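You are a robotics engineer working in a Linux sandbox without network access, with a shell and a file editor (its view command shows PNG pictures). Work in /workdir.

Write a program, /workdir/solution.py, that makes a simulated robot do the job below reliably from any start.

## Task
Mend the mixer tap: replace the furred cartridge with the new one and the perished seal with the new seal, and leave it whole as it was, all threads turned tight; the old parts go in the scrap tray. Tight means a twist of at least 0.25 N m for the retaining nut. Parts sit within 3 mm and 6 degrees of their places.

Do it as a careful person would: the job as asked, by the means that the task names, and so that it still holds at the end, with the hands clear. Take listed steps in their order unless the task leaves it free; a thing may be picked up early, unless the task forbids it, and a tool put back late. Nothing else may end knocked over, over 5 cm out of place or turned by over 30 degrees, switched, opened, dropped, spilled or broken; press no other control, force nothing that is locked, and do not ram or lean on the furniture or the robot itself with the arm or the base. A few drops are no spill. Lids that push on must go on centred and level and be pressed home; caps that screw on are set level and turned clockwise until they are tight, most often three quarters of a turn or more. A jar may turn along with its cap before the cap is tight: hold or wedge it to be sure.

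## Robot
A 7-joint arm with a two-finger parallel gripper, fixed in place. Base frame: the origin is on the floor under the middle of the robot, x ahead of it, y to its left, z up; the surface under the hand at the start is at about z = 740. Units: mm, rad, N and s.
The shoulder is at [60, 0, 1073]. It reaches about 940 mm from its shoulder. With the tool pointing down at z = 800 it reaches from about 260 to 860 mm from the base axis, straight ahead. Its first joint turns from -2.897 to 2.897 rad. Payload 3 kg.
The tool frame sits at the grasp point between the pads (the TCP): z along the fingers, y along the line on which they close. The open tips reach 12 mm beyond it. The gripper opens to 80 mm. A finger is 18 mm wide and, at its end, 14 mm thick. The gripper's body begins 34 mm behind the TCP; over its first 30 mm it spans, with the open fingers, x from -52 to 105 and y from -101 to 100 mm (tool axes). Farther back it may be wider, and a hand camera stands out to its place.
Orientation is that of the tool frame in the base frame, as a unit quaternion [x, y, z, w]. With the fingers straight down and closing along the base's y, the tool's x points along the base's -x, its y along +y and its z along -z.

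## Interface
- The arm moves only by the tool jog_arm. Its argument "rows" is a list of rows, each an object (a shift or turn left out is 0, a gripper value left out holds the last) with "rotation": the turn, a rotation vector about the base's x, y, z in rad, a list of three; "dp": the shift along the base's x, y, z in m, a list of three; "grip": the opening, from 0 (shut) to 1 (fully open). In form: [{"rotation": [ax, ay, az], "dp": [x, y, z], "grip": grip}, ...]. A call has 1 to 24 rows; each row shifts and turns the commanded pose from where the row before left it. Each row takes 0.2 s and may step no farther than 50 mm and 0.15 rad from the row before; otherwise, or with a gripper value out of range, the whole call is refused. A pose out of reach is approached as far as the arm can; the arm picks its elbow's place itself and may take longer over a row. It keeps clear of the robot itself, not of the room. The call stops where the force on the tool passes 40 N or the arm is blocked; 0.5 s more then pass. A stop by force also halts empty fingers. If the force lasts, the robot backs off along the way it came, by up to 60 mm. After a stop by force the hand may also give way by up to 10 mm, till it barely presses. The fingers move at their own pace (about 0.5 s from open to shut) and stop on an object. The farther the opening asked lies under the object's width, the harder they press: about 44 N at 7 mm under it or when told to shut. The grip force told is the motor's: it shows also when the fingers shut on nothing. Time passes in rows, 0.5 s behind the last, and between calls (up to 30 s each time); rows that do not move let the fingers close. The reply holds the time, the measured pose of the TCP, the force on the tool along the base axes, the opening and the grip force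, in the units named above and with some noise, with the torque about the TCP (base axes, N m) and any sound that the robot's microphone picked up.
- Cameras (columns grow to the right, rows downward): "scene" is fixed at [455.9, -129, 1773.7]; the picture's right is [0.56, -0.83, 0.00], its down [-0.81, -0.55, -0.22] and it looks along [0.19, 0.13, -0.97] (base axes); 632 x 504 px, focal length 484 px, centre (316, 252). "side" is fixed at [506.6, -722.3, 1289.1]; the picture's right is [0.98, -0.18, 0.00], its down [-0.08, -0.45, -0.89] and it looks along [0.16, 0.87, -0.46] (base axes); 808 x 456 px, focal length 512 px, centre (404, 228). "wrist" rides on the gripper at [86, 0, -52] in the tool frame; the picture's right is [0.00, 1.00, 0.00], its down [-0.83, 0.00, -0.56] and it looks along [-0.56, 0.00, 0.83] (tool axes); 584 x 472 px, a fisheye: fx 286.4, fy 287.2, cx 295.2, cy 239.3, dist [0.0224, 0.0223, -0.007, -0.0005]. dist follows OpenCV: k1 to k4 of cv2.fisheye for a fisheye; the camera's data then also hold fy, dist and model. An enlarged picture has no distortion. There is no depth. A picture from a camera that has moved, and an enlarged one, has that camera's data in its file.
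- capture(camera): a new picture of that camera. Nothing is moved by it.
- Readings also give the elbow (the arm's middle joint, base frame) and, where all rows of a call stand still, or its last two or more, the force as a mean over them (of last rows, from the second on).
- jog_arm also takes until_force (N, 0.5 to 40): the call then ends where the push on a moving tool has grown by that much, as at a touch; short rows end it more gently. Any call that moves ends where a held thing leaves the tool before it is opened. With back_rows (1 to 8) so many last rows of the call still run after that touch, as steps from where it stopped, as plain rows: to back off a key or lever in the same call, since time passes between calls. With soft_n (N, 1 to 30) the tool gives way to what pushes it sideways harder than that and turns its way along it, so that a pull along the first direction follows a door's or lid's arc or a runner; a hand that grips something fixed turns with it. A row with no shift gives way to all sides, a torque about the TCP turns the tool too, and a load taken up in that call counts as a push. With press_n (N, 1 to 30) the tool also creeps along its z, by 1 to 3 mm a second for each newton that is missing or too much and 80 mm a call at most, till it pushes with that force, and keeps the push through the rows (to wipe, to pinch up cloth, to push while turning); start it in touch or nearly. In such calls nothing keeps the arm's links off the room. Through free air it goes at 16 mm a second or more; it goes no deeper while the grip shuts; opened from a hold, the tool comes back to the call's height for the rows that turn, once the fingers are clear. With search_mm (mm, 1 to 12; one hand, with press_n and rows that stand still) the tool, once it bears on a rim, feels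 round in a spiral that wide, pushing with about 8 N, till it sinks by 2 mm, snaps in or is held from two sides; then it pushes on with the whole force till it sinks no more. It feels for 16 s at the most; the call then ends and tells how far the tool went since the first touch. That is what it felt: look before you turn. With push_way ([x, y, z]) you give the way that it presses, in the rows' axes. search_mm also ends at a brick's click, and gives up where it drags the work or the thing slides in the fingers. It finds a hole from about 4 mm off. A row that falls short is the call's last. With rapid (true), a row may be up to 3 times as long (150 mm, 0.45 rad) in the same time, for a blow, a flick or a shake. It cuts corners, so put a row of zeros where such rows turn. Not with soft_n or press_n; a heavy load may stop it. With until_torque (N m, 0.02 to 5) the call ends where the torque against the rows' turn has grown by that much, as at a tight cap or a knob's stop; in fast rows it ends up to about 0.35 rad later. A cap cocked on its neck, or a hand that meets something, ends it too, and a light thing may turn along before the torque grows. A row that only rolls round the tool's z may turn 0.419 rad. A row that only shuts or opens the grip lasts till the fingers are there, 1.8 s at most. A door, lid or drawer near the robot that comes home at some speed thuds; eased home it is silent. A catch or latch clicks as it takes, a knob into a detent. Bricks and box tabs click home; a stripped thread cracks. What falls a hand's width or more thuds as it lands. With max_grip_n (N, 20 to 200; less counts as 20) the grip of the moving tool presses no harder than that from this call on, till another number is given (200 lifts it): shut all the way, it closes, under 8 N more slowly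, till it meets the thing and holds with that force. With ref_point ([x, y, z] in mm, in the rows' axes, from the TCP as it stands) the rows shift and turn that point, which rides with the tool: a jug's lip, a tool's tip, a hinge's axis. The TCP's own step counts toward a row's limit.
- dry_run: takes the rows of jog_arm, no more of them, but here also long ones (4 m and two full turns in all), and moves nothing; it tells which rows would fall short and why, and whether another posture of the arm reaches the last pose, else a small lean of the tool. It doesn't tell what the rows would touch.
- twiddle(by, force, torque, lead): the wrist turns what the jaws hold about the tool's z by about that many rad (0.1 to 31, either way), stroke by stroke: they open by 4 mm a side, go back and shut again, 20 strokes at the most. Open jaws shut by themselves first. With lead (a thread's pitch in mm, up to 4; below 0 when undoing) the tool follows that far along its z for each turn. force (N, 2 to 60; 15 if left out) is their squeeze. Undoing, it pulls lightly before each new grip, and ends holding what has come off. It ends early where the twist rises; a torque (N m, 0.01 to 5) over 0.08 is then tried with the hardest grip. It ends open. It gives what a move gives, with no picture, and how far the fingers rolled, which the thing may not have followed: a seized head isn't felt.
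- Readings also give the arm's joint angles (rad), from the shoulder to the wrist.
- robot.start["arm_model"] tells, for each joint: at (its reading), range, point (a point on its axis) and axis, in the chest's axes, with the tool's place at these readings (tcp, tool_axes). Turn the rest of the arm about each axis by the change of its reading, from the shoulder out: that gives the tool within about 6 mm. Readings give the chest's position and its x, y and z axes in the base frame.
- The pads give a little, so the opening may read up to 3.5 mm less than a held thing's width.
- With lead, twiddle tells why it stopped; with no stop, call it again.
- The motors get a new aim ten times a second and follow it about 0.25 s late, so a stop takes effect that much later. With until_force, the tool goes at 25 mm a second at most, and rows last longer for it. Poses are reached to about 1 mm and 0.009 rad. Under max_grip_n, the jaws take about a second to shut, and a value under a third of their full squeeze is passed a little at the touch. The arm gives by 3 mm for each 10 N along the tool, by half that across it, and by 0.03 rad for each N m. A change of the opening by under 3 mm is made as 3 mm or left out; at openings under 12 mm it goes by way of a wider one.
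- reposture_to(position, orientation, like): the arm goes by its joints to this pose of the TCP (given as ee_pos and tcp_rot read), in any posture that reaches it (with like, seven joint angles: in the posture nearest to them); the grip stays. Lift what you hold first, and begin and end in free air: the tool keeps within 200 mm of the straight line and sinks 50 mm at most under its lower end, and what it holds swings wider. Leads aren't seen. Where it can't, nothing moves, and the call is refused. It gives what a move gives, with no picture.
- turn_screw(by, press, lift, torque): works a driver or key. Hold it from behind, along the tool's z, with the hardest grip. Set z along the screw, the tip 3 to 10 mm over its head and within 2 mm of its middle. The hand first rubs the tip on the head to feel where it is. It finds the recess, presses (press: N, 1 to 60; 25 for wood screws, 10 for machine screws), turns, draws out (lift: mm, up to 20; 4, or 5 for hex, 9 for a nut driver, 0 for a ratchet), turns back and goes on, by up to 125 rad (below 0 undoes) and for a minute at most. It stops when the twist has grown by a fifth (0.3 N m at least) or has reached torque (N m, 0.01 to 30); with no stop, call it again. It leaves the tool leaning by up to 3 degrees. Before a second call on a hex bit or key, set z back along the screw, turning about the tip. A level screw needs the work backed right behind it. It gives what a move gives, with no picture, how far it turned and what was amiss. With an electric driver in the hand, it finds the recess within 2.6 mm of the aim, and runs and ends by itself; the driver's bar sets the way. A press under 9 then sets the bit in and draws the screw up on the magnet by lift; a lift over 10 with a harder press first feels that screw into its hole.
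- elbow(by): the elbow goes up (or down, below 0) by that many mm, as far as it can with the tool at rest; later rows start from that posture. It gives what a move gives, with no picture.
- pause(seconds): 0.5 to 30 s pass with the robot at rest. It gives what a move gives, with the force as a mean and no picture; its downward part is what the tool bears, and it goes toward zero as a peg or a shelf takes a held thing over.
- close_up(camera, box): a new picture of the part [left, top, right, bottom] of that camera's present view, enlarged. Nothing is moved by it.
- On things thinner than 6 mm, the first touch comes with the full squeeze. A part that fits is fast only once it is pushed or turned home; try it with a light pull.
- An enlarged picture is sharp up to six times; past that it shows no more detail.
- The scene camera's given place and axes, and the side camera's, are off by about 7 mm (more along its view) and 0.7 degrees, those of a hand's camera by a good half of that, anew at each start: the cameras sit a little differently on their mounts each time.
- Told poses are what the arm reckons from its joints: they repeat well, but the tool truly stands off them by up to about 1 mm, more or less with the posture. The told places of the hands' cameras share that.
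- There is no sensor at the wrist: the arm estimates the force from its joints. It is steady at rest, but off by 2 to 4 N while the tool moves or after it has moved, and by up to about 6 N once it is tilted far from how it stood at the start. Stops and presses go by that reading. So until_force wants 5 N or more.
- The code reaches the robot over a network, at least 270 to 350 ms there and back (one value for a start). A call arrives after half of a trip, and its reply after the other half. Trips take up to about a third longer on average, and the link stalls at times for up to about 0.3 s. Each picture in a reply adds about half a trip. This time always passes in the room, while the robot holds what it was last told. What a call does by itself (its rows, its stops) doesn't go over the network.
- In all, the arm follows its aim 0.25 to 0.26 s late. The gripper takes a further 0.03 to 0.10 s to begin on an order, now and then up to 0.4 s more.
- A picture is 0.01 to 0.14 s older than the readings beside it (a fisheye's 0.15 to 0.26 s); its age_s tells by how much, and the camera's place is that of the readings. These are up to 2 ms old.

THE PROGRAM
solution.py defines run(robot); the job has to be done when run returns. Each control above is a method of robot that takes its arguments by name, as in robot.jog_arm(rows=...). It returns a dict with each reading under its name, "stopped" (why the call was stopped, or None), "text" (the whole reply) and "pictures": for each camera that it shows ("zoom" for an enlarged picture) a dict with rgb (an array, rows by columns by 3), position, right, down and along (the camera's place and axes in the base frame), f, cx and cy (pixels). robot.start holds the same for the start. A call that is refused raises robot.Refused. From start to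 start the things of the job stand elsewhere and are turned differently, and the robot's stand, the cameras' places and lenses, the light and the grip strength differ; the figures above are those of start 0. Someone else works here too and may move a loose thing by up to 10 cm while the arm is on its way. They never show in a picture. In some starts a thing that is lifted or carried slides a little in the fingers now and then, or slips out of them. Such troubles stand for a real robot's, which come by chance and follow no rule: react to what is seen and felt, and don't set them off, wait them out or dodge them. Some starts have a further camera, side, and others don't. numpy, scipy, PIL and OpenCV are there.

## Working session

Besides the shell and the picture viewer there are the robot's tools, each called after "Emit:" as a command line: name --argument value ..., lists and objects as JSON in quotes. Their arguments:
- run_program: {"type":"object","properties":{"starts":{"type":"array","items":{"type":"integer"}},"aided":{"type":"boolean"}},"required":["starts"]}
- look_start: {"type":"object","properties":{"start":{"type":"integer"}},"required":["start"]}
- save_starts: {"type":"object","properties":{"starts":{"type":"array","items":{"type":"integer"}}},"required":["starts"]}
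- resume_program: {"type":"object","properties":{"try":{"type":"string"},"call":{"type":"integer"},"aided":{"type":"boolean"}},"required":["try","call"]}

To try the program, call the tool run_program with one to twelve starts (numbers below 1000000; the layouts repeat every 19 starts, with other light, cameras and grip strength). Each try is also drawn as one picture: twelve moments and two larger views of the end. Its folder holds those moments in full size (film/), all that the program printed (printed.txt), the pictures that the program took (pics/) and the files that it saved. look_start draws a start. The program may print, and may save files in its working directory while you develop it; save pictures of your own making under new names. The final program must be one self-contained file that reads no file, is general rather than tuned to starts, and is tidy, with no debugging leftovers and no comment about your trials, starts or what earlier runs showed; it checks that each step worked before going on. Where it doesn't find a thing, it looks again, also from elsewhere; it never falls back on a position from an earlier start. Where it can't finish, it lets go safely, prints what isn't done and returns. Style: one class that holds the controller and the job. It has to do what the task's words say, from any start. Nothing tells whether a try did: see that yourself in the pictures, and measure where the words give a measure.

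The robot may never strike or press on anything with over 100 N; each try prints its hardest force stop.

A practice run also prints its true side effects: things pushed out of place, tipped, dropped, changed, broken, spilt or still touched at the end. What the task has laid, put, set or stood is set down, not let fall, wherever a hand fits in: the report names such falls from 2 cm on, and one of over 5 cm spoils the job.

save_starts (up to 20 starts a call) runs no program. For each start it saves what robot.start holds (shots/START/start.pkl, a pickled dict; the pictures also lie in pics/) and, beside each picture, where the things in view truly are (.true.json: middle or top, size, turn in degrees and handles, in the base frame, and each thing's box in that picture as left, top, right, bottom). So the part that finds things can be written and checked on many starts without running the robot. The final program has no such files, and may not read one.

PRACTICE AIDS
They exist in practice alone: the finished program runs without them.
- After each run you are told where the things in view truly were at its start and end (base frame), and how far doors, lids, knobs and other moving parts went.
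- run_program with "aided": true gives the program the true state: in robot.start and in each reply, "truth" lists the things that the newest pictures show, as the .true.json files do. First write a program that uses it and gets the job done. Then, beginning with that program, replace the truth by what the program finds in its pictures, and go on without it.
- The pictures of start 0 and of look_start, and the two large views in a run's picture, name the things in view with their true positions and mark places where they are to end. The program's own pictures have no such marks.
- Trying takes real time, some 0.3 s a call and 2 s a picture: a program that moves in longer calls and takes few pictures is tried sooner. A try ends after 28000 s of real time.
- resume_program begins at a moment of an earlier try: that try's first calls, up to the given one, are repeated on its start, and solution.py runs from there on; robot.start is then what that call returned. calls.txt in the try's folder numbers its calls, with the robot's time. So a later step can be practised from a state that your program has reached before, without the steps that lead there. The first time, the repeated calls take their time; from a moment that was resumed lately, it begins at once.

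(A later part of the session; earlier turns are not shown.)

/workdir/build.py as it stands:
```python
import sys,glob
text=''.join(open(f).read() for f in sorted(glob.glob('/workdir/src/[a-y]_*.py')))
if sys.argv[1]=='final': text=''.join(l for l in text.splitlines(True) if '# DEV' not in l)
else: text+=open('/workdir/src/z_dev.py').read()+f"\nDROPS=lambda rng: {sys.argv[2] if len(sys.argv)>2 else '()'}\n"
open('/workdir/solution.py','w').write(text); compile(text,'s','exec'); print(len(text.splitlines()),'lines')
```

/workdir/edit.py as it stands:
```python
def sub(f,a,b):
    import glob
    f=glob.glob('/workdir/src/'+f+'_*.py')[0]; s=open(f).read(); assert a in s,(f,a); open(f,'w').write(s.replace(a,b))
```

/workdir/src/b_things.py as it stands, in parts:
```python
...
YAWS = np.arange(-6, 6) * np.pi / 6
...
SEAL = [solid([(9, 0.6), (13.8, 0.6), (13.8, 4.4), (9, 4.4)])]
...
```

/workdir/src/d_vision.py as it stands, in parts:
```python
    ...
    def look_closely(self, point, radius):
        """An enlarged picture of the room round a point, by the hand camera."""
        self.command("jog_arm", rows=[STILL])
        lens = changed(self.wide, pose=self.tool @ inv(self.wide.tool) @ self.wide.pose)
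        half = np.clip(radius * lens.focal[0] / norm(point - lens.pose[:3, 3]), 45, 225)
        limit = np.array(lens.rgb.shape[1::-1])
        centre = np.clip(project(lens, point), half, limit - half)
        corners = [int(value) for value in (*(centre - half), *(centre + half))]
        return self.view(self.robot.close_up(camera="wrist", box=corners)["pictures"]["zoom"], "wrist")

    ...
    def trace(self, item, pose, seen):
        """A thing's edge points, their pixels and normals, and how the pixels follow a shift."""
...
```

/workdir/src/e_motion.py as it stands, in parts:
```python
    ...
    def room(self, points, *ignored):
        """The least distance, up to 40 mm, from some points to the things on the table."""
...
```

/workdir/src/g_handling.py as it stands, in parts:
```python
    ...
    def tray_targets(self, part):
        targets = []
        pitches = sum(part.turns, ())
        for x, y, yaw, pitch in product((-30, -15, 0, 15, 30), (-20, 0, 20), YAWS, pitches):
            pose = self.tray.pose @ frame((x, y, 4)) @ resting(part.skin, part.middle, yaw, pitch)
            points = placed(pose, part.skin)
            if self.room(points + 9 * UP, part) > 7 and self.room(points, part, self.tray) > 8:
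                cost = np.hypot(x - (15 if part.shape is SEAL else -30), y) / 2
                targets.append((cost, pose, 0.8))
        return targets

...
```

View /workdir/tmp/m1.png

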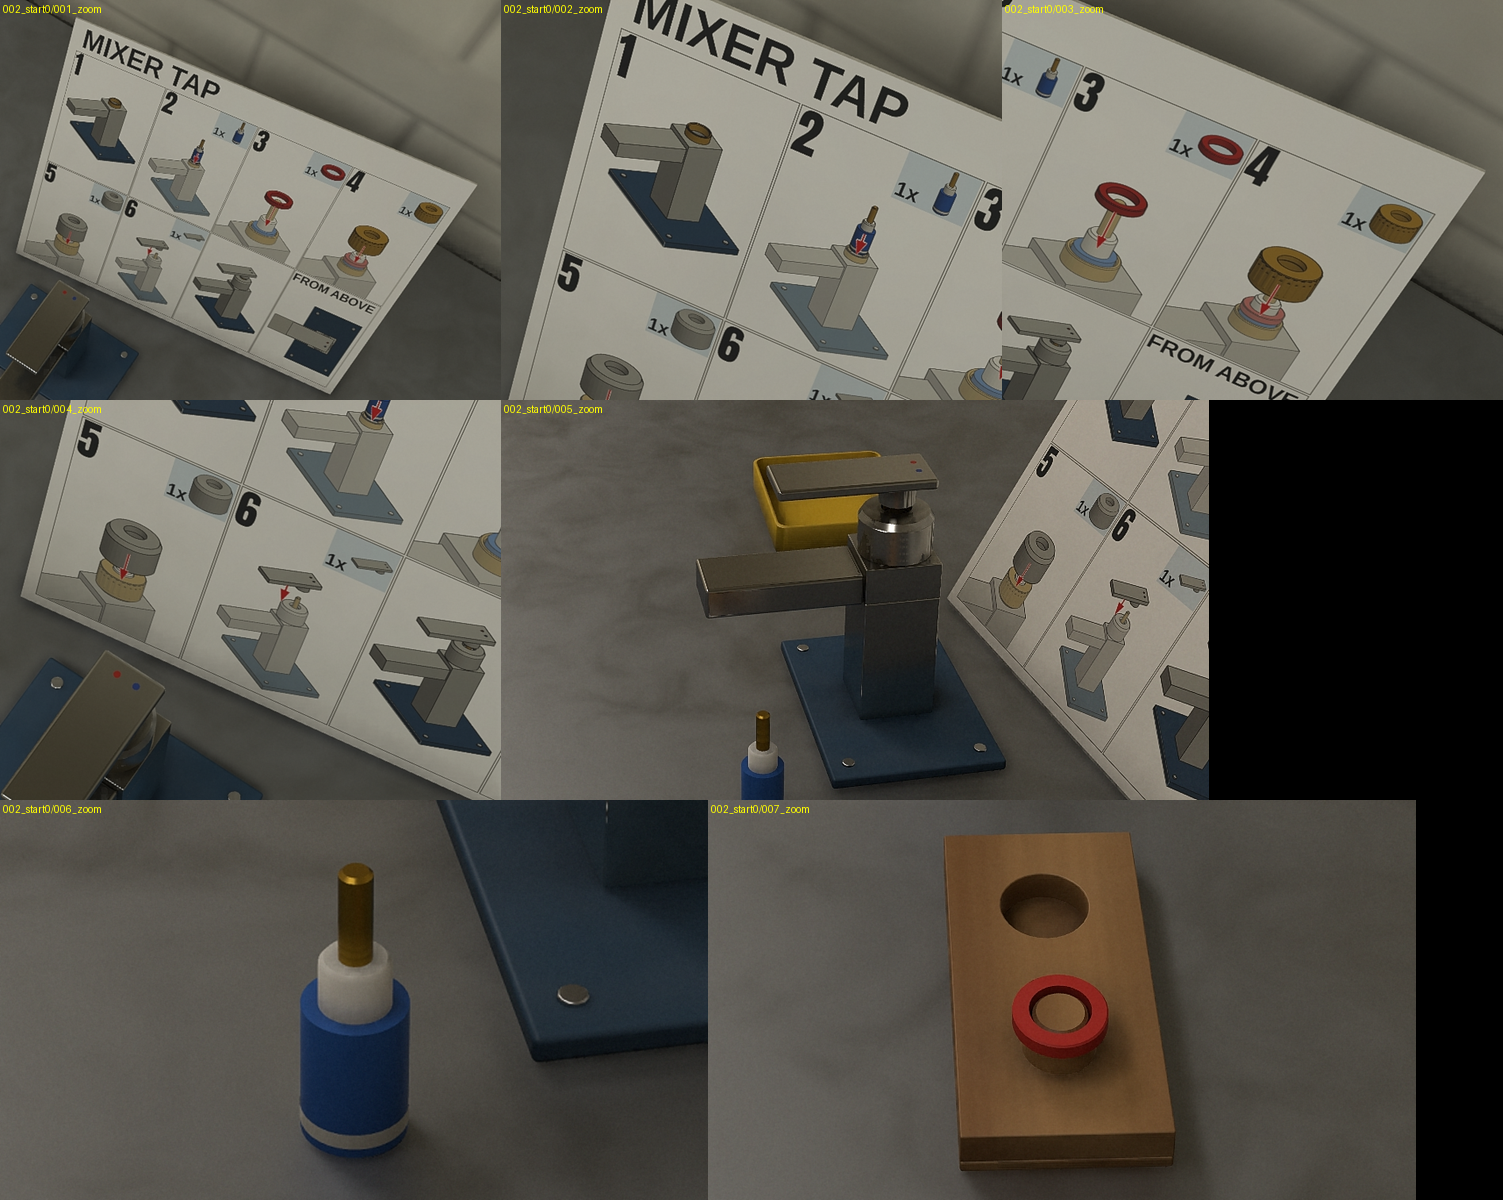

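View /workdir/tmp/m2.png

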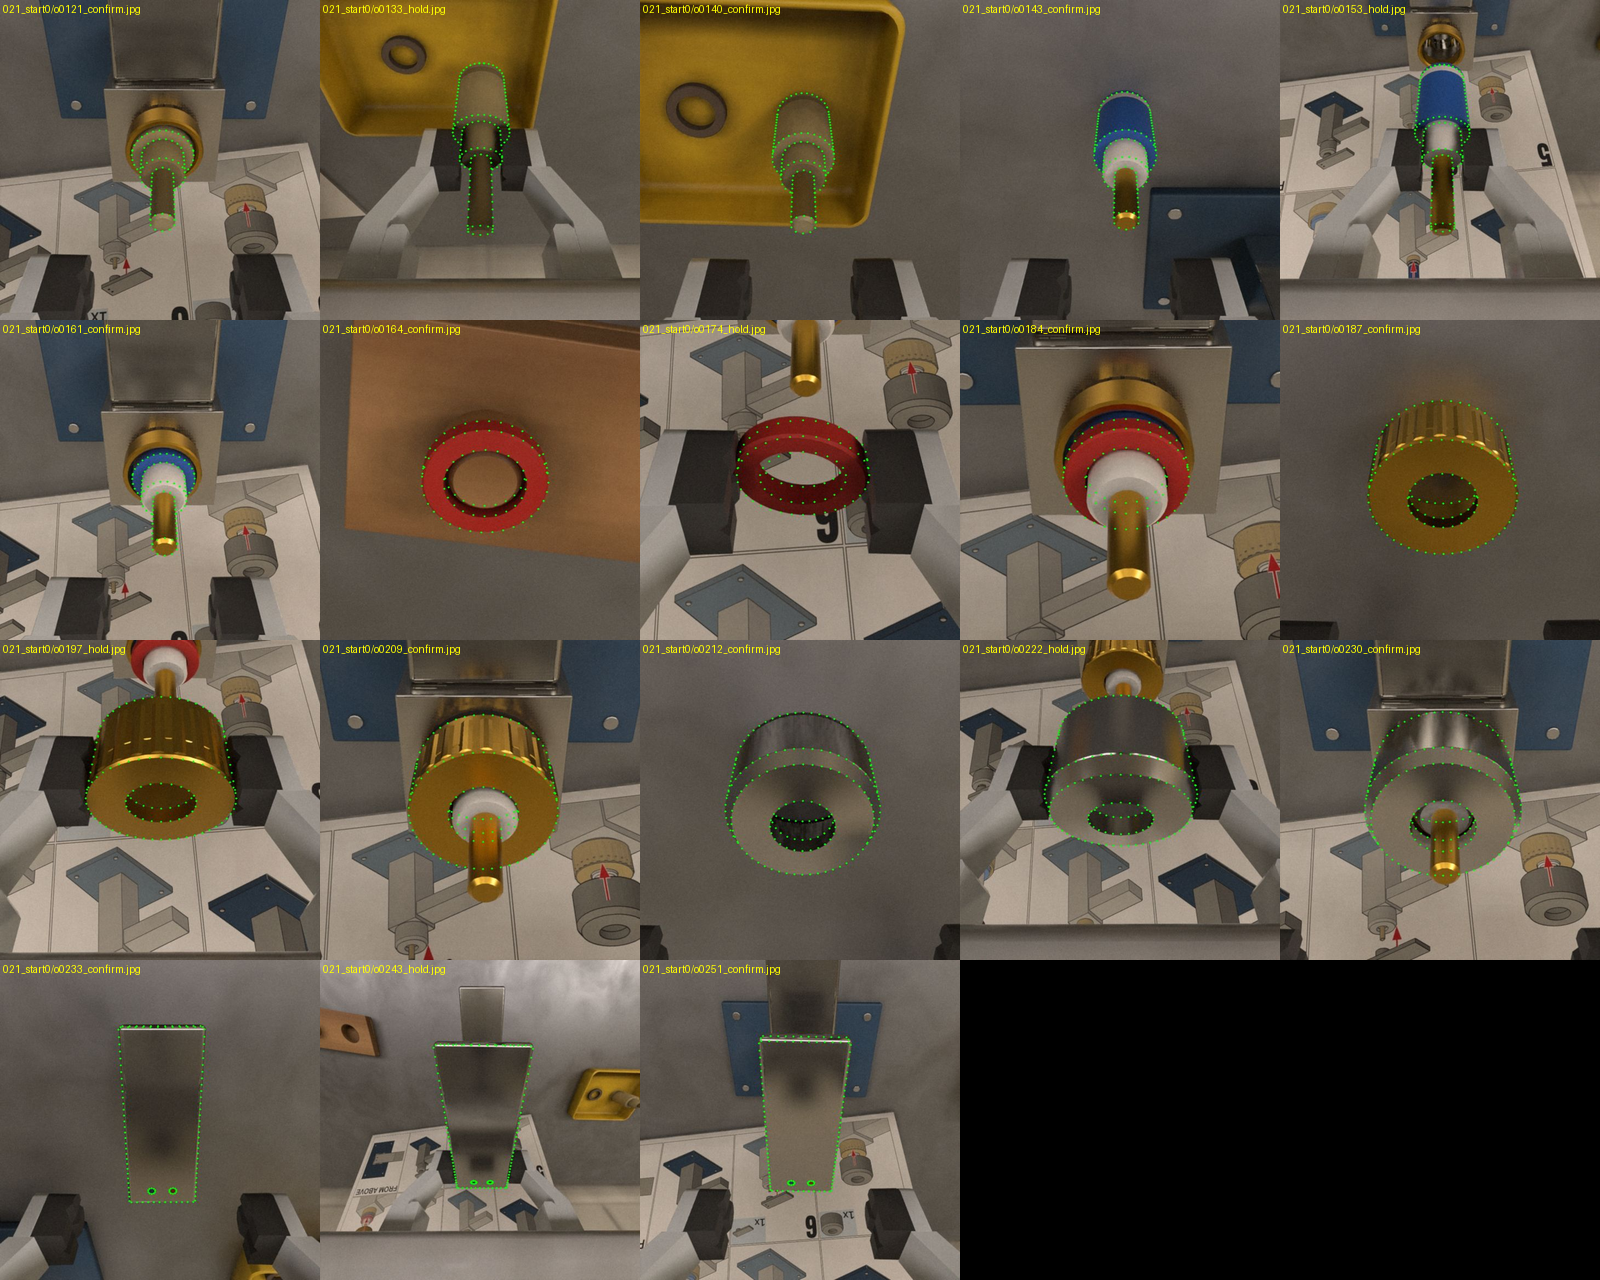

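```bash
cd /workdir; python3 - <<'E'
from edit import sub
sub('g','product((-30, -15, 0, 15, 30), (-20, 0, 20), YAWS, pitches)','product((-34, -18, 0, 18, 34), (-20, 0, 20), YAWS, pitches)')
sub('g','self.room(points, part, self.tray) > 8','self.room(points, part, self.tray) > 6')
sub('g','(15 if part.shape is SEAL else -30)','(18 if part.shape is SEAL else -18)')
E
python3 build.py dev
```

```text
1287 lines
```

Emit:
run_program --starts '[1,3,4,6,7,8,9,10,11,12,13,15]' --aided true

```text
start 1: the program ran to its end; ended at 730 s after 263 calls; force stops 0; side effects: none; picture: runs/022_start1/film.png
truly, at the start (base frame, mm): new cartridge middle [627.0, -241.0, 776.0], turned -157.0 degrees; new seal middle [597.0, -152.0, 765.0], turned -127.0 degrees; trim dome middle [688.0, 40.0, 873.0], turned -90.0 degrees; mixer handle middle [659.0, 40.0, 902.0], turned -90.0 degrees; scrap top [699.0, 355.0, 744.0], turned -68.0 degrees; spares block middle [613.0, -129.0, 753.0], turned -127.0 degrees
truly, at the end (base frame, mm): new cartridge middle [688.0, 40.0, 870.0], turned -157.0 degrees; new seal middle [688.0, 41.0, 872.0], turned -135.0 degrees; trim dome middle [688.0, 40.0, 873.0], turned -90.0 degrees; mixer handle middle [659.0, 40.0, 902.0], turned -89.0 degrees; furred cartridge middle [707.0, 341.0, 780.0], turned -98.0 degrees; perished seal middle [694.0, 374.0, 746.0], turned -128.0 degrees; scrap top [701.0, 358.0, 744.0], turned -68.0 degrees; spares block middle [613.0, -128.0, 753.0], turned -127.0 degrees
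Setback: the retaining nut slipped out of the fingers.
Looking for the retaining nut.
The tap is mended.

start 3: the program ran to its end; ended at 735 s after 244 calls; force stops 0; side effects: none; picture: runs/022_start3/film.png
truly, at the start (base frame, mm): new cartridge middle [742.0, -118.0, 776.0], turned -127.0 degrees; new seal middle [617.0, -127.0, 765.0], turned -58.0 degrees; trim dome middle [738.0, 40.0, 873.0], turned -90.0 degrees; mixer handle middle [709.0, 40.0, 902.0], turned -90.0 degrees; scrap top [630.0, 220.0, 744.0], turned -94.0 degrees; scrap tray middle [630.0, 220.0, 754.0], turned -94.0 degrees
truly, at the end (base frame, mm): new cartridge middle [738.0, 39.0, 870.0], turned -126.0 degrees; new seal middle [738.0, 39.0, 872.0], turned -58.0 degrees; trim dome middle [738.0, 40.0, 873.0], turned -60.0 degrees; mixer handle middle [709.0, 40.0, 902.0], turned -90.0 degrees; furred cartridge middle [627.0, 201.0, 780.0], turned -94.0 degrees; perished seal middle [634.0, 236.0, 746.0], turned -34.0 degrees; scrap top [630.0, 220.0, 744.0], turned -94.0 degrees; spares block middle [602.0, -103.0, 753.0], turned -58.0 degrees; scrap tray middle [630.0, 220.0, 754.0], turned -94.0 degrees
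The tap is mended.

start 4: the program ran to its end; ended at 715 s after 249 calls; force stops 0; side effects: none; picture: runs/022_start4/film.png
truly, at the start (base frame, mm): new cartridge middle [719.0, -293.0, 776.0], turned 151.0 degrees; new seal middle [649.0, -326.0, 765.0], turned -82.0 degrees; trim dome middle [688.0, -10.0, 873.0], turned -90.0 degrees; mixer handle middle [659.0, -10.0, 902.0], turned -90.0 degrees; scrap top [631.0, 231.0, 744.0], turned -78.0 degrees
truly, at the end (base frame, mm): new cartridge middle [688.0, -10.0, 870.0], turned 152.0 degrees; new seal middle [689.0, -10.0, 872.0], turned -73.0 degrees; trim dome middle [688.0, -10.0, 873.0], turned -106.0 degrees; mixer handle middle [659.0, -10.0, 902.0], turned -90.0 degrees; furred cartridge middle [625.0, 262.0, 780.0], turned -78.0 degrees; perished seal middle [635.0, 217.0, 746.0], turned -138.0 degrees; scrap top [632.0, 231.0, 744.0], turned -78.0 degrees; scrap tray middle [632.0, 231.0, 754.0], turned -78.0 degrees
The tap is mended.

start 6: the program ran to its end; ended at 762 s after 273 calls; force stops 0; side effects: none; picture: runs/022_start6/film.png
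truly, at the start (base frame, mm): new cartridge middle [642.0, -250.0, 776.0], turned -114.0 degrees; new seal middle [629.0, -142.0, 765.0], turned -81.0 degrees; trim dome middle [738.0, 140.0, 873.0], turned -90.0 degrees; mixer handle middle [709.0, 140.0, 902.0], turned -90.0 degrees; scrap top [805.0, 388.0, 744.0], turned -74.0 degrees
truly, at the end (base frame, mm): new cartridge middle [738.0, 140.0, 870.0], turned -114.0 degrees; new seal middle [739.0, 141.0, 872.0], turned -77.0 degrees; trim dome middle [738.0, 140.0, 873.0], turned -75.0 degrees; mixer handle middle [709.0, 140.0, 902.0], turned -90.0 degrees; furred cartridge middle [795.0, 350.0, 780.0], turned -103.0 degrees; perished seal middle [805.0, 387.0, 746.0], turned -14.0 degrees; scrap top [806.0, 388.0, 744.0], turned -74.0 degrees; spares block middle [625.0, -116.0, 753.0], turned -81.0 degrees
The tap is mended.

start 7: the program ran to its end; ended at 780 s after 278 calls; force stops 0; side effects: none; picture: runs/022_start7/film.png
truly, at the start (base frame, mm): new cartridge middle [745.0, -160.0, 776.0], turned 80.0 degrees; new seal middle [543.0, -220.0, 765.0], turned -114.0 degrees; trim dome middle [688.0, 40.0, 873.0], turned -90.0 degrees; mixer handle middle [659.0, 40.0, 902.0], turned -90.0 degrees; scrap top [638.0, 278.0, 744.0], turned -113.0 degrees; spares block middle [555.0, -195.0, 753.0], turned -114.0 degrees
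truly, at the end (base frame, mm): new cartridge middle [688.0, 39.0, 870.0], turned 47.0 degrees; new seal middle [689.0, 39.0, 872.0], turned -112.0 degrees; trim dome middle [688.0, 40.0, 873.0], turned -90.0 degrees; mixer handle middle [659.0, 40.0, 902.0], turned -90.0 degrees; furred cartridge middle [648.0, 293.0, 780.0], turned -83.0 degrees; perished seal middle [630.0, 255.0, 746.0], turned -53.0 degrees; scrap top [640.0, 276.0, 744.0], turned -113.0 degrees; spares block middle [555.0, -196.0, 753.0], turned -114.0 degrees; scrap tray middle [640.0, 276.0, 754.0], turned -113.0 degrees
Looking for the new cartridge.
The tap is mended.

start 8: the program ran to its end; ended at 920 s after 276 calls; force stops 2, the hardest at 40 N; side effects: none; picture: runs/022_start8/film.png
truly, at the start (base frame, mm): new cartridge middle [503.0, -7.0, 776.0], turned -5.0 degrees; new seal middle [633.0, -157.0, 765.0], turned -99.0 degrees; trim dome middle [688.0, 40.0, 873.0], turned -90.0 degrees; mixer handle middle [659.0, 40.0, 902.0], turned -90.0 degrees; scrap top [600.0, 290.0, 744.0], turned -106.0 degrees
truly, at the end (base frame, mm): new cartridge middle [687.0, 40.0, 870.0], turned -14.0 degrees; new seal middle [687.0, 39.0, 872.0], turned -101.0 degrees; trim dome middle [688.0, 40.0, 873.0], turned -120.0 degrees; mixer handle middle [659.0, 40.0, 902.0], turned -90.0 degrees; furred cartridge middle [602.0, 308.0, 780.0], turned -76.0 degrees; perished seal middle [594.0, 272.0, 746.0], turned -46.0 degrees; scrap top [600.0, 291.0, 744.0], turned -106.0 degrees; spares block middle [637.0, -128.0, 753.0], turned -99.0 degrees; scrap tray middle [600.0, 291.0, 754.0], turned -106.0 degrees
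Setback: the arm did not get through: the force on the tool passed its limit at 40 N (the readings are from after the stop); the commanded pose is now the measured one.
The tap is mended.

start 9: the program ran to its end; ended at 727 s after 242 calls; force stops 0; side effects: none; picture: runs/022_start9/film.png
truly, at the start (base frame, mm): new cartridge middle [784.0, -3.0, 776.0], turned 177.0 degrees; new seal middle [722.0, -155.0, 765.0], turned -84.0 degrees; trim dome middle [788.0, 140.0, 873.0], turned -90.0 degrees; mixer handle middle [759.0, 140.0, 902.0], turned -90.0 degrees; scrap top [777.0, 368.0, 744.0], turned -105.0 degrees
truly, at the end (base frame, mm): new cartridge middle [788.0, 140.0, 870.0], turned 175.0 degrees; new seal middle [788.0, 139.0, 872.0], turned -83.0 degrees; trim dome middle [788.0, 140.0, 873.0], turned -90.0 degrees; mixer handle middle [759.0, 140.0, 902.0], turned -90.0 degrees; furred cartridge middle [779.0, 388.0, 780.0], turned -105.0 degrees; perished seal middle [771.0, 349.0, 746.0], turned -46.0 degrees; scrap top [778.0, 369.0, 744.0], turned -105.0 degrees
The tap is mended.

start 10: the program ran to its end; ended at 733 s after 250 calls; force stops 0; side effects: none; picture: runs/022_start10/film.png
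truly, at the start (base frame, mm): new cartridge middle [738.0, 31.0, 776.0], turned 130.0 degrees; new seal middle [711.0, -101.0, 765.0], turned -75.0 degrees; trim dome middle [738.0, 140.0, 873.0], turned -90.0 degrees; mixer handle middle [709.0, 140.0, 902.0], turned -90.0 degrees; scrap top [689.0, 365.0, 744.0], turned -74.0 degrees
truly, at the end (base frame, mm): new cartridge middle [738.0, 139.0, 870.0], turned 55.0 degrees; new seal middle [738.0, 139.0, 872.0], turned -75.0 degrees; retaining nut middle [738.0, 140.0, 870.0], turned 70.0 degrees; trim dome middle [608.0, 126.0, 755.0], turned -55.0 degrees; mixer handle middle [536.0, 241.0, 747.0], turned -90.0 degrees; furred cartridge middle [685.0, 383.0, 780.0], turned -104.0 degrees; perished seal middle [692.0, 348.0, 746.0], turned -134.0 degrees; scrap top [690.0, 365.0, 744.0], turned -74.0 degrees; spares block middle [703.0, -74.0, 753.0], turned -75.0 degrees
Looking for the trim dome.
Setback: the hand can't get at the trim dome.
Setback: the hand can't get at the trim dome.
Setback: the hand can't get at the trim dome.
Setback: the hand can't get at the trim dome.
Setback: the hand can't get at the trim dome.
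Setback: the hand can't get at the trim dome.
Setback: the hand can't get at the trim dome.
Setback: the hand can't get at the trim dome.
Not done: fit the trim dome, fit the handle.

start 11: the program ran to its end; ended at 772 s after 279 calls; force stops 0; side effects: none; picture: runs/022_start11/film.png
truly, at the start (base frame, mm): new cartridge middle [580.0, 108.0, 776.0], turned 78.0 degrees; new seal middle [687.0, -102.0, 765.0], turned -64.0 degrees; trim dome middle [788.0, 90.0, 873.0], turned -90.0 degrees; mixer handle middle [759.0, 90.0, 902.0], turned -90.0 degrees; scrap top [744.0, 279.0, 744.0], turned -74.0 degrees
truly, at the end (base frame, mm): new cartridge middle [788.0, 90.0, 870.0], turned 76.0 degrees; trim dome middle [788.0, 90.0, 873.0], turned -60.0 degrees; mixer handle middle [759.0, 90.0, 902.0], turned -90.0 degrees; furred cartridge middle [750.0, 263.0, 780.0], turned -104.0 degrees; perished seal middle [738.0, 303.0, 746.0], turned -133.0 degrees; scrap top [746.0, 281.0, 744.0], turned -74.0 degrees; spares block middle [675.0, -77.0, 753.0], turned -64.0 degrees
Setback: the new seal does not sit right.
Looking for the new seal.
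The tap is mended.

start 12: the program ran to its end; ended at 566 s after 205 calls; force stops 0; side effects: none; picture: runs/022_start12/film.png
truly, at the start (base frame, mm): new cartridge middle [773.0, 12.0, 776.0], turned 78.0 degrees; new seal middle [787.0, -163.0, 765.0], turned -82.0 degrees; trim dome middle [788.0, 140.0, 873.0], turned -90.0 degrees; mixer handle middle [759.0, 140.0, 902.0], turned -90.0 degrees; scrap top [680.0, 292.0, 744.0], turned -62.0 degrees
truly, at the end (base frame, mm): new cartridge middle [441.0, -135.0, 753.0], turned 131.0 degrees; new seal middle [787.0, -163.0, 765.0], turned -82.0 degrees; retaining nut middle [549.0, 240.0, 750.0], turned 89.0 degrees; trim dome middle [570.0, 139.0, 755.0], turned -100.0 degrees; mixer handle middle [647.0, -20.0, 747.0], turned -90.0 degrees; furred cartridge middle [671.0, 308.0, 780.0], turned -92.0 degrees; perished seal middle [685.0, 278.0, 746.0], turned -122.0 degrees; scrap top [680.0, 292.0, 744.0], turned -62.0 degrees; spares block middle [783.0, -135.0, 753.0], turned -82.0 degrees
Setback: the new cartridge did not go home.
Looking for the new cartridge.
Setback: the arm did not get through: out of reach.
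Setback: the arm did not get through: out of reach.
Setback: the arm did not get through: out of reach.
Setback: the arm did not get through: out of reach.
Setback: the arm did not get through: out of reach.
Setback: the arm fell short of its goal.
Setback: the arm did not get through: out of reach.
Not done: fit the new cartridge, fit the new seal, fit the retaining nut, fit the trim dome, fit the handle.

start 13: the program ran to its end; ended at 773 s after 269 calls; force stops 0; side effects: none; picture: runs/022_start13/film.png
truly, at the start (base frame, mm): new cartridge middle [625.0, -199.0, 776.0], turned 9.0 degrees; new seal middle [663.0, -98.0, 765.0], turned -106.0 degrees; trim dome middle [738.0, 90.0, 873.0], turned -90.0 degrees; mixer handle middle [709.0, 90.0, 902.0], turned -90.0 degrees; scrap top [715.0, 325.0, 744.0], turned -92.0 degrees; spares block middle [671.0, -71.0, 753.0], turned -106.0 degrees
truly, at the end (base frame, mm): new cartridge middle [738.0, 90.0, 870.0], turned 10.0 degrees; new seal middle [739.0, 90.0, 872.0], turned -106.0 degrees; trim dome middle [738.0, 90.0, 873.0], turned -91.0 degrees; mixer handle middle [709.0, 90.0, 902.0], turned -90.0 degrees; furred cartridge middle [717.0, 343.0, 780.0], turned -92.0 degrees; perished seal middle [716.0, 311.0, 746.0], turned -32.0 degrees; scrap top [716.0, 326.0, 744.0], turned -92.0 degrees; spares block middle [671.0, -72.0, 753.0], turned -106.0 degrees
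Setback: the fingers missed the trim dome.
Looking for the trim dome.
The tap is mended.

start 15: the program ran to its end; ended at 810 s after 292 calls; force stops 0; side effects: none; picture: runs/022_start15/film.png
truly, at the start (base frame, mm): new cartridge middle [859.0, -23.0, 776.0], turned 24.0 degrees; new seal middle [732.0, -131.0, 765.0], turned -77.0 degrees; trim dome middle [738.0, 140.0, 873.0], turned -90.0 degrees; mixer handle middle [709.0, 140.0, 902.0], turned -90.0 degrees; scrap top [628.0, 323.0, 744.0], turned -74.0 degrees
truly, at the end (base frame, mm): new cartridge middle [738.0, 140.0, 870.0], turned 25.0 degrees; new seal middle [739.0, 140.0, 872.0], turned -73.0 degrees; trim dome middle [738.0, 140.0, 873.0], turned -90.0 degrees; mixer handle middle [699.0, 92.0, 759.0], turned 78.0 degrees; furred cartridge middle [632.0, 306.0, 780.0], turned -104.0 degrees; perished seal middle [622.0, 341.0, 746.0], turned -134.0 degrees; scrap top [628.0, 323.0, 744.0], turned -74.0 degrees; spares block middle [725.0, -102.0, 753.0], turned -77.0 degrees
Setback: the fingers missed the retaining nut.
Looking for the retaining nut.
Setback: the handle slipped out of the fingers.
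Looking for the handle.
Setback: the hand can't get at the handle.
Setback: the hand can't get at the handle.
Setback: the hand can't get at the handle.
Setback: the hand can't get at the handle.
Setback: the hand can't get at the handle.
Setback: the hand can't get at the handle.
Setback: the hand can't get at the handle.
Not done: fit the handle.
```

```bash
cd /workdir; cat > tr.py <<'E'
import sys,re
# tr.py run from to [all]
run=sys.argv[1]; a,b=int(sys.argv[2]),int(sys.argv[3]); full=len(sys.argv)>4
for l in open(f'/workdir/runs/{run}/trace.txt'):
    w=l.split(); n=int(w[1] if w[0]=='##' else w[0])
    if a<=n<=b and (w[0]=='##' or full and "{'rows': 1} " not in l and w[1] not in('capture','close_up')):
        if not(full and sys.argv[4]=='j'): l=re.sub(r' \[[^\[\]]*,[^\[\]]*,[^\[\]]*,[^\[\]]*,[^\[\]]*,[^\[\]]*,[^\[\]]*\]','',l)
        l=l.replace('; the commanded pose is now the measured one','').replace('jog_arm ','').replace("'",'').replace('rows: ','').replace('(the readings are from after the stop)','')
        print(re.sub(' +',' ',l.strip())[:210])
E
grep -n -E 'SETBACK|examine' runs/022_start{7,8,10,11,12,13,15}/trace.txt | cut -c10-150 | sed 's/trace.txt:[0-9]*://'
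```

```text
start7/## 149 51 examine new cartridge [ 708.3 -160.   752. ] tilt 91 ERR [ 1.3  0.  -1. ] 90 0.83
start7/## 152 55 examine new cartridge [ 729.8 -153.9  760.8] tilt 128 ERR [22.8  6.1  7.8] 90 0.53
start7/## 152 55 examined new cartridge [ 707.7 -160.   753. ] tilt 90 ERR [0.7 0.  0. ] 90 0.82
start8/## 201 50 SETBACK RuntimeError: the arm did not get through: the force on the tool passed its limit at 40 N (the reading
start10/## 217 61 examine trim dome [608.2 127.2 756.2] tilt 0 ERR [0.2 1.2 1.2] 0 0.91
start10/## 220 65 examine trim dome [608.9 127.5 756.3] tilt 0 ERR [0.9 1.5 1.3] 0 0.93
start10/## 220 65 examined trim dome [608.9 127.4 755.6] tilt 0 ERR [0.9 1.4 0.6] 0 0.89
start10/## 220 72 SETBACK RuntimeError: the hand can't get at the trim dome
start10/## 224 79 SETBACK RuntimeError: the hand can't get at the trim dome
start10/## 228 86 SETBACK RuntimeError: the hand can't get at the trim dome
start10/## 232 93 SETBACK RuntimeError: the hand can't get at the trim dome
start10/## 236 100 SETBACK RuntimeError: the hand can't get at the trim dome
start10/## 240 107 SETBACK RuntimeError: the hand can't get at the trim dome
start10/## 244 114 SETBACK RuntimeError: the hand can't get at the trim dome
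start10/## 248 122 SETBACK RuntimeError: the hand can't get at the trim dome
start11/## 181 49 SETBACK RuntimeError: the new seal does not sit right
start11/## 191 51 examine new seal [786.3  89.5 881.3] tilt 22 ERR [-1.7 -0.5  2.3] 27 0.87
start11/## 194 52 examine new seal [787.4  89.3 879.9] tilt 25 ERR [-0.6 -0.7  0.9] 27 0.82
start11/## 194 52 examined new seal [787.3  89.5 880.1] tilt 25 ERR [-0.7 -0.5  1.1] 27 0.84
start12/## 163 46 SETBACK RuntimeError: the new cartridge did not go home
start12/## 175 52 examine new cartridge [ 426.6 -153.9  753.1] tilt 91 ERR [0.6 1.1 0.1] 90 0.85
start12/## 178 55 examine new cartridge [ 426.8 -154.1  753.1] tilt 91 ERR [0.8 0.9 0.1] 90 0.86
start12/## 178 55 examined new cartridge [ 426.5 -153.9  753.3] tilt 90 ERR [0.5 1.1 0.3] 90 0.85
start12/## 187 58 SETBACK RuntimeError: the arm did not get through: out of reach
start12/## 193 58 SETBACK RuntimeError: the arm did not get through: out of reach
start12/## 195 59 SETBACK RuntimeError: the arm did not get through: out of reach
start12/## 197 59 SETBACK RuntimeError: the arm did not get through: out of reach
start12/## 199 59 SETBACK RuntimeError: the arm did not get through: out of reach
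start12/## 201 59 SETBACK RuntimeError: the arm fell short of its goal
start12/## 203 59 SETBACK RuntimeError: the arm did not get through: out of reach
start13/## 212 51 SETBACK RuntimeError: the fingers missed the trim dome
start13/## 226 60 examine trim dome [482.   33.5 755.9] tilt 0 ERR [-1.   0.5  0.9] 0 0.94
start13/## 229 63 examine trim dome [482.8  33.6 755.8] tilt 0 ERR [-0.2  0.6  0.8] 0 0.91
start13/## 229 63 examined trim dome [482.7  33.5 755.3] tilt 0 ERR [-0.3  0.5  0.3] 0 0.9
start15/## 186 51 SETBACK RuntimeError: the fingers missed the retaining nut
start15/## 200 55 examine retaining nut [416.1 303.8 750.5] tilt 1 ERR [-0.9  1.8  0.5] 0 0.93
start15/## 203 57 examine retaining nut [416.4 303.6 750.4] tilt 1 ERR [-0.6  1.6  0.4] 0 0.92
start15/## 203 57 examined retaining nut [416.2 303.6 750.5] tilt 1 ERR [-0.8  1.6  0.5] 0 0.92
start15/## 256 68 SETBACK RuntimeError: the handle slipped out of the fingers
start15/## 263 77 examine handle [698.   93.5 759.2] tilt 180 ERR [-1.   1.5  0.2] 180 0.75
start15/## 266 83 examine handle [700.4  93.7 755.2] tilt 179 ERR [ 1.4  1.7 -3.8] 180 0.87
start15/## 266 83 examined handle [698.1  93.7 759.1] tilt 180 ERR [-0.9  1.7  0.1] 180 0.8
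start15/## 266 84 SETBACK RuntimeError: the hand can't get at the handle
start15/## 270 86 SETBACK RuntimeError: the hand can't get at the handle
start15/## 274 87 SETBACK RuntimeError: the hand can't get at the handle
start15/## 278 88 SETBACK RuntimeError: the hand can't get at the handle
start15/## 282 90 SETBACK RuntimeError: the hand can't get at the handle
start15/## 286 91 SETBACK RuntimeError: the hand can't get at the handle
start15/## 290 92 SETBACK RuntimeError: the hand can't get at the handle
```

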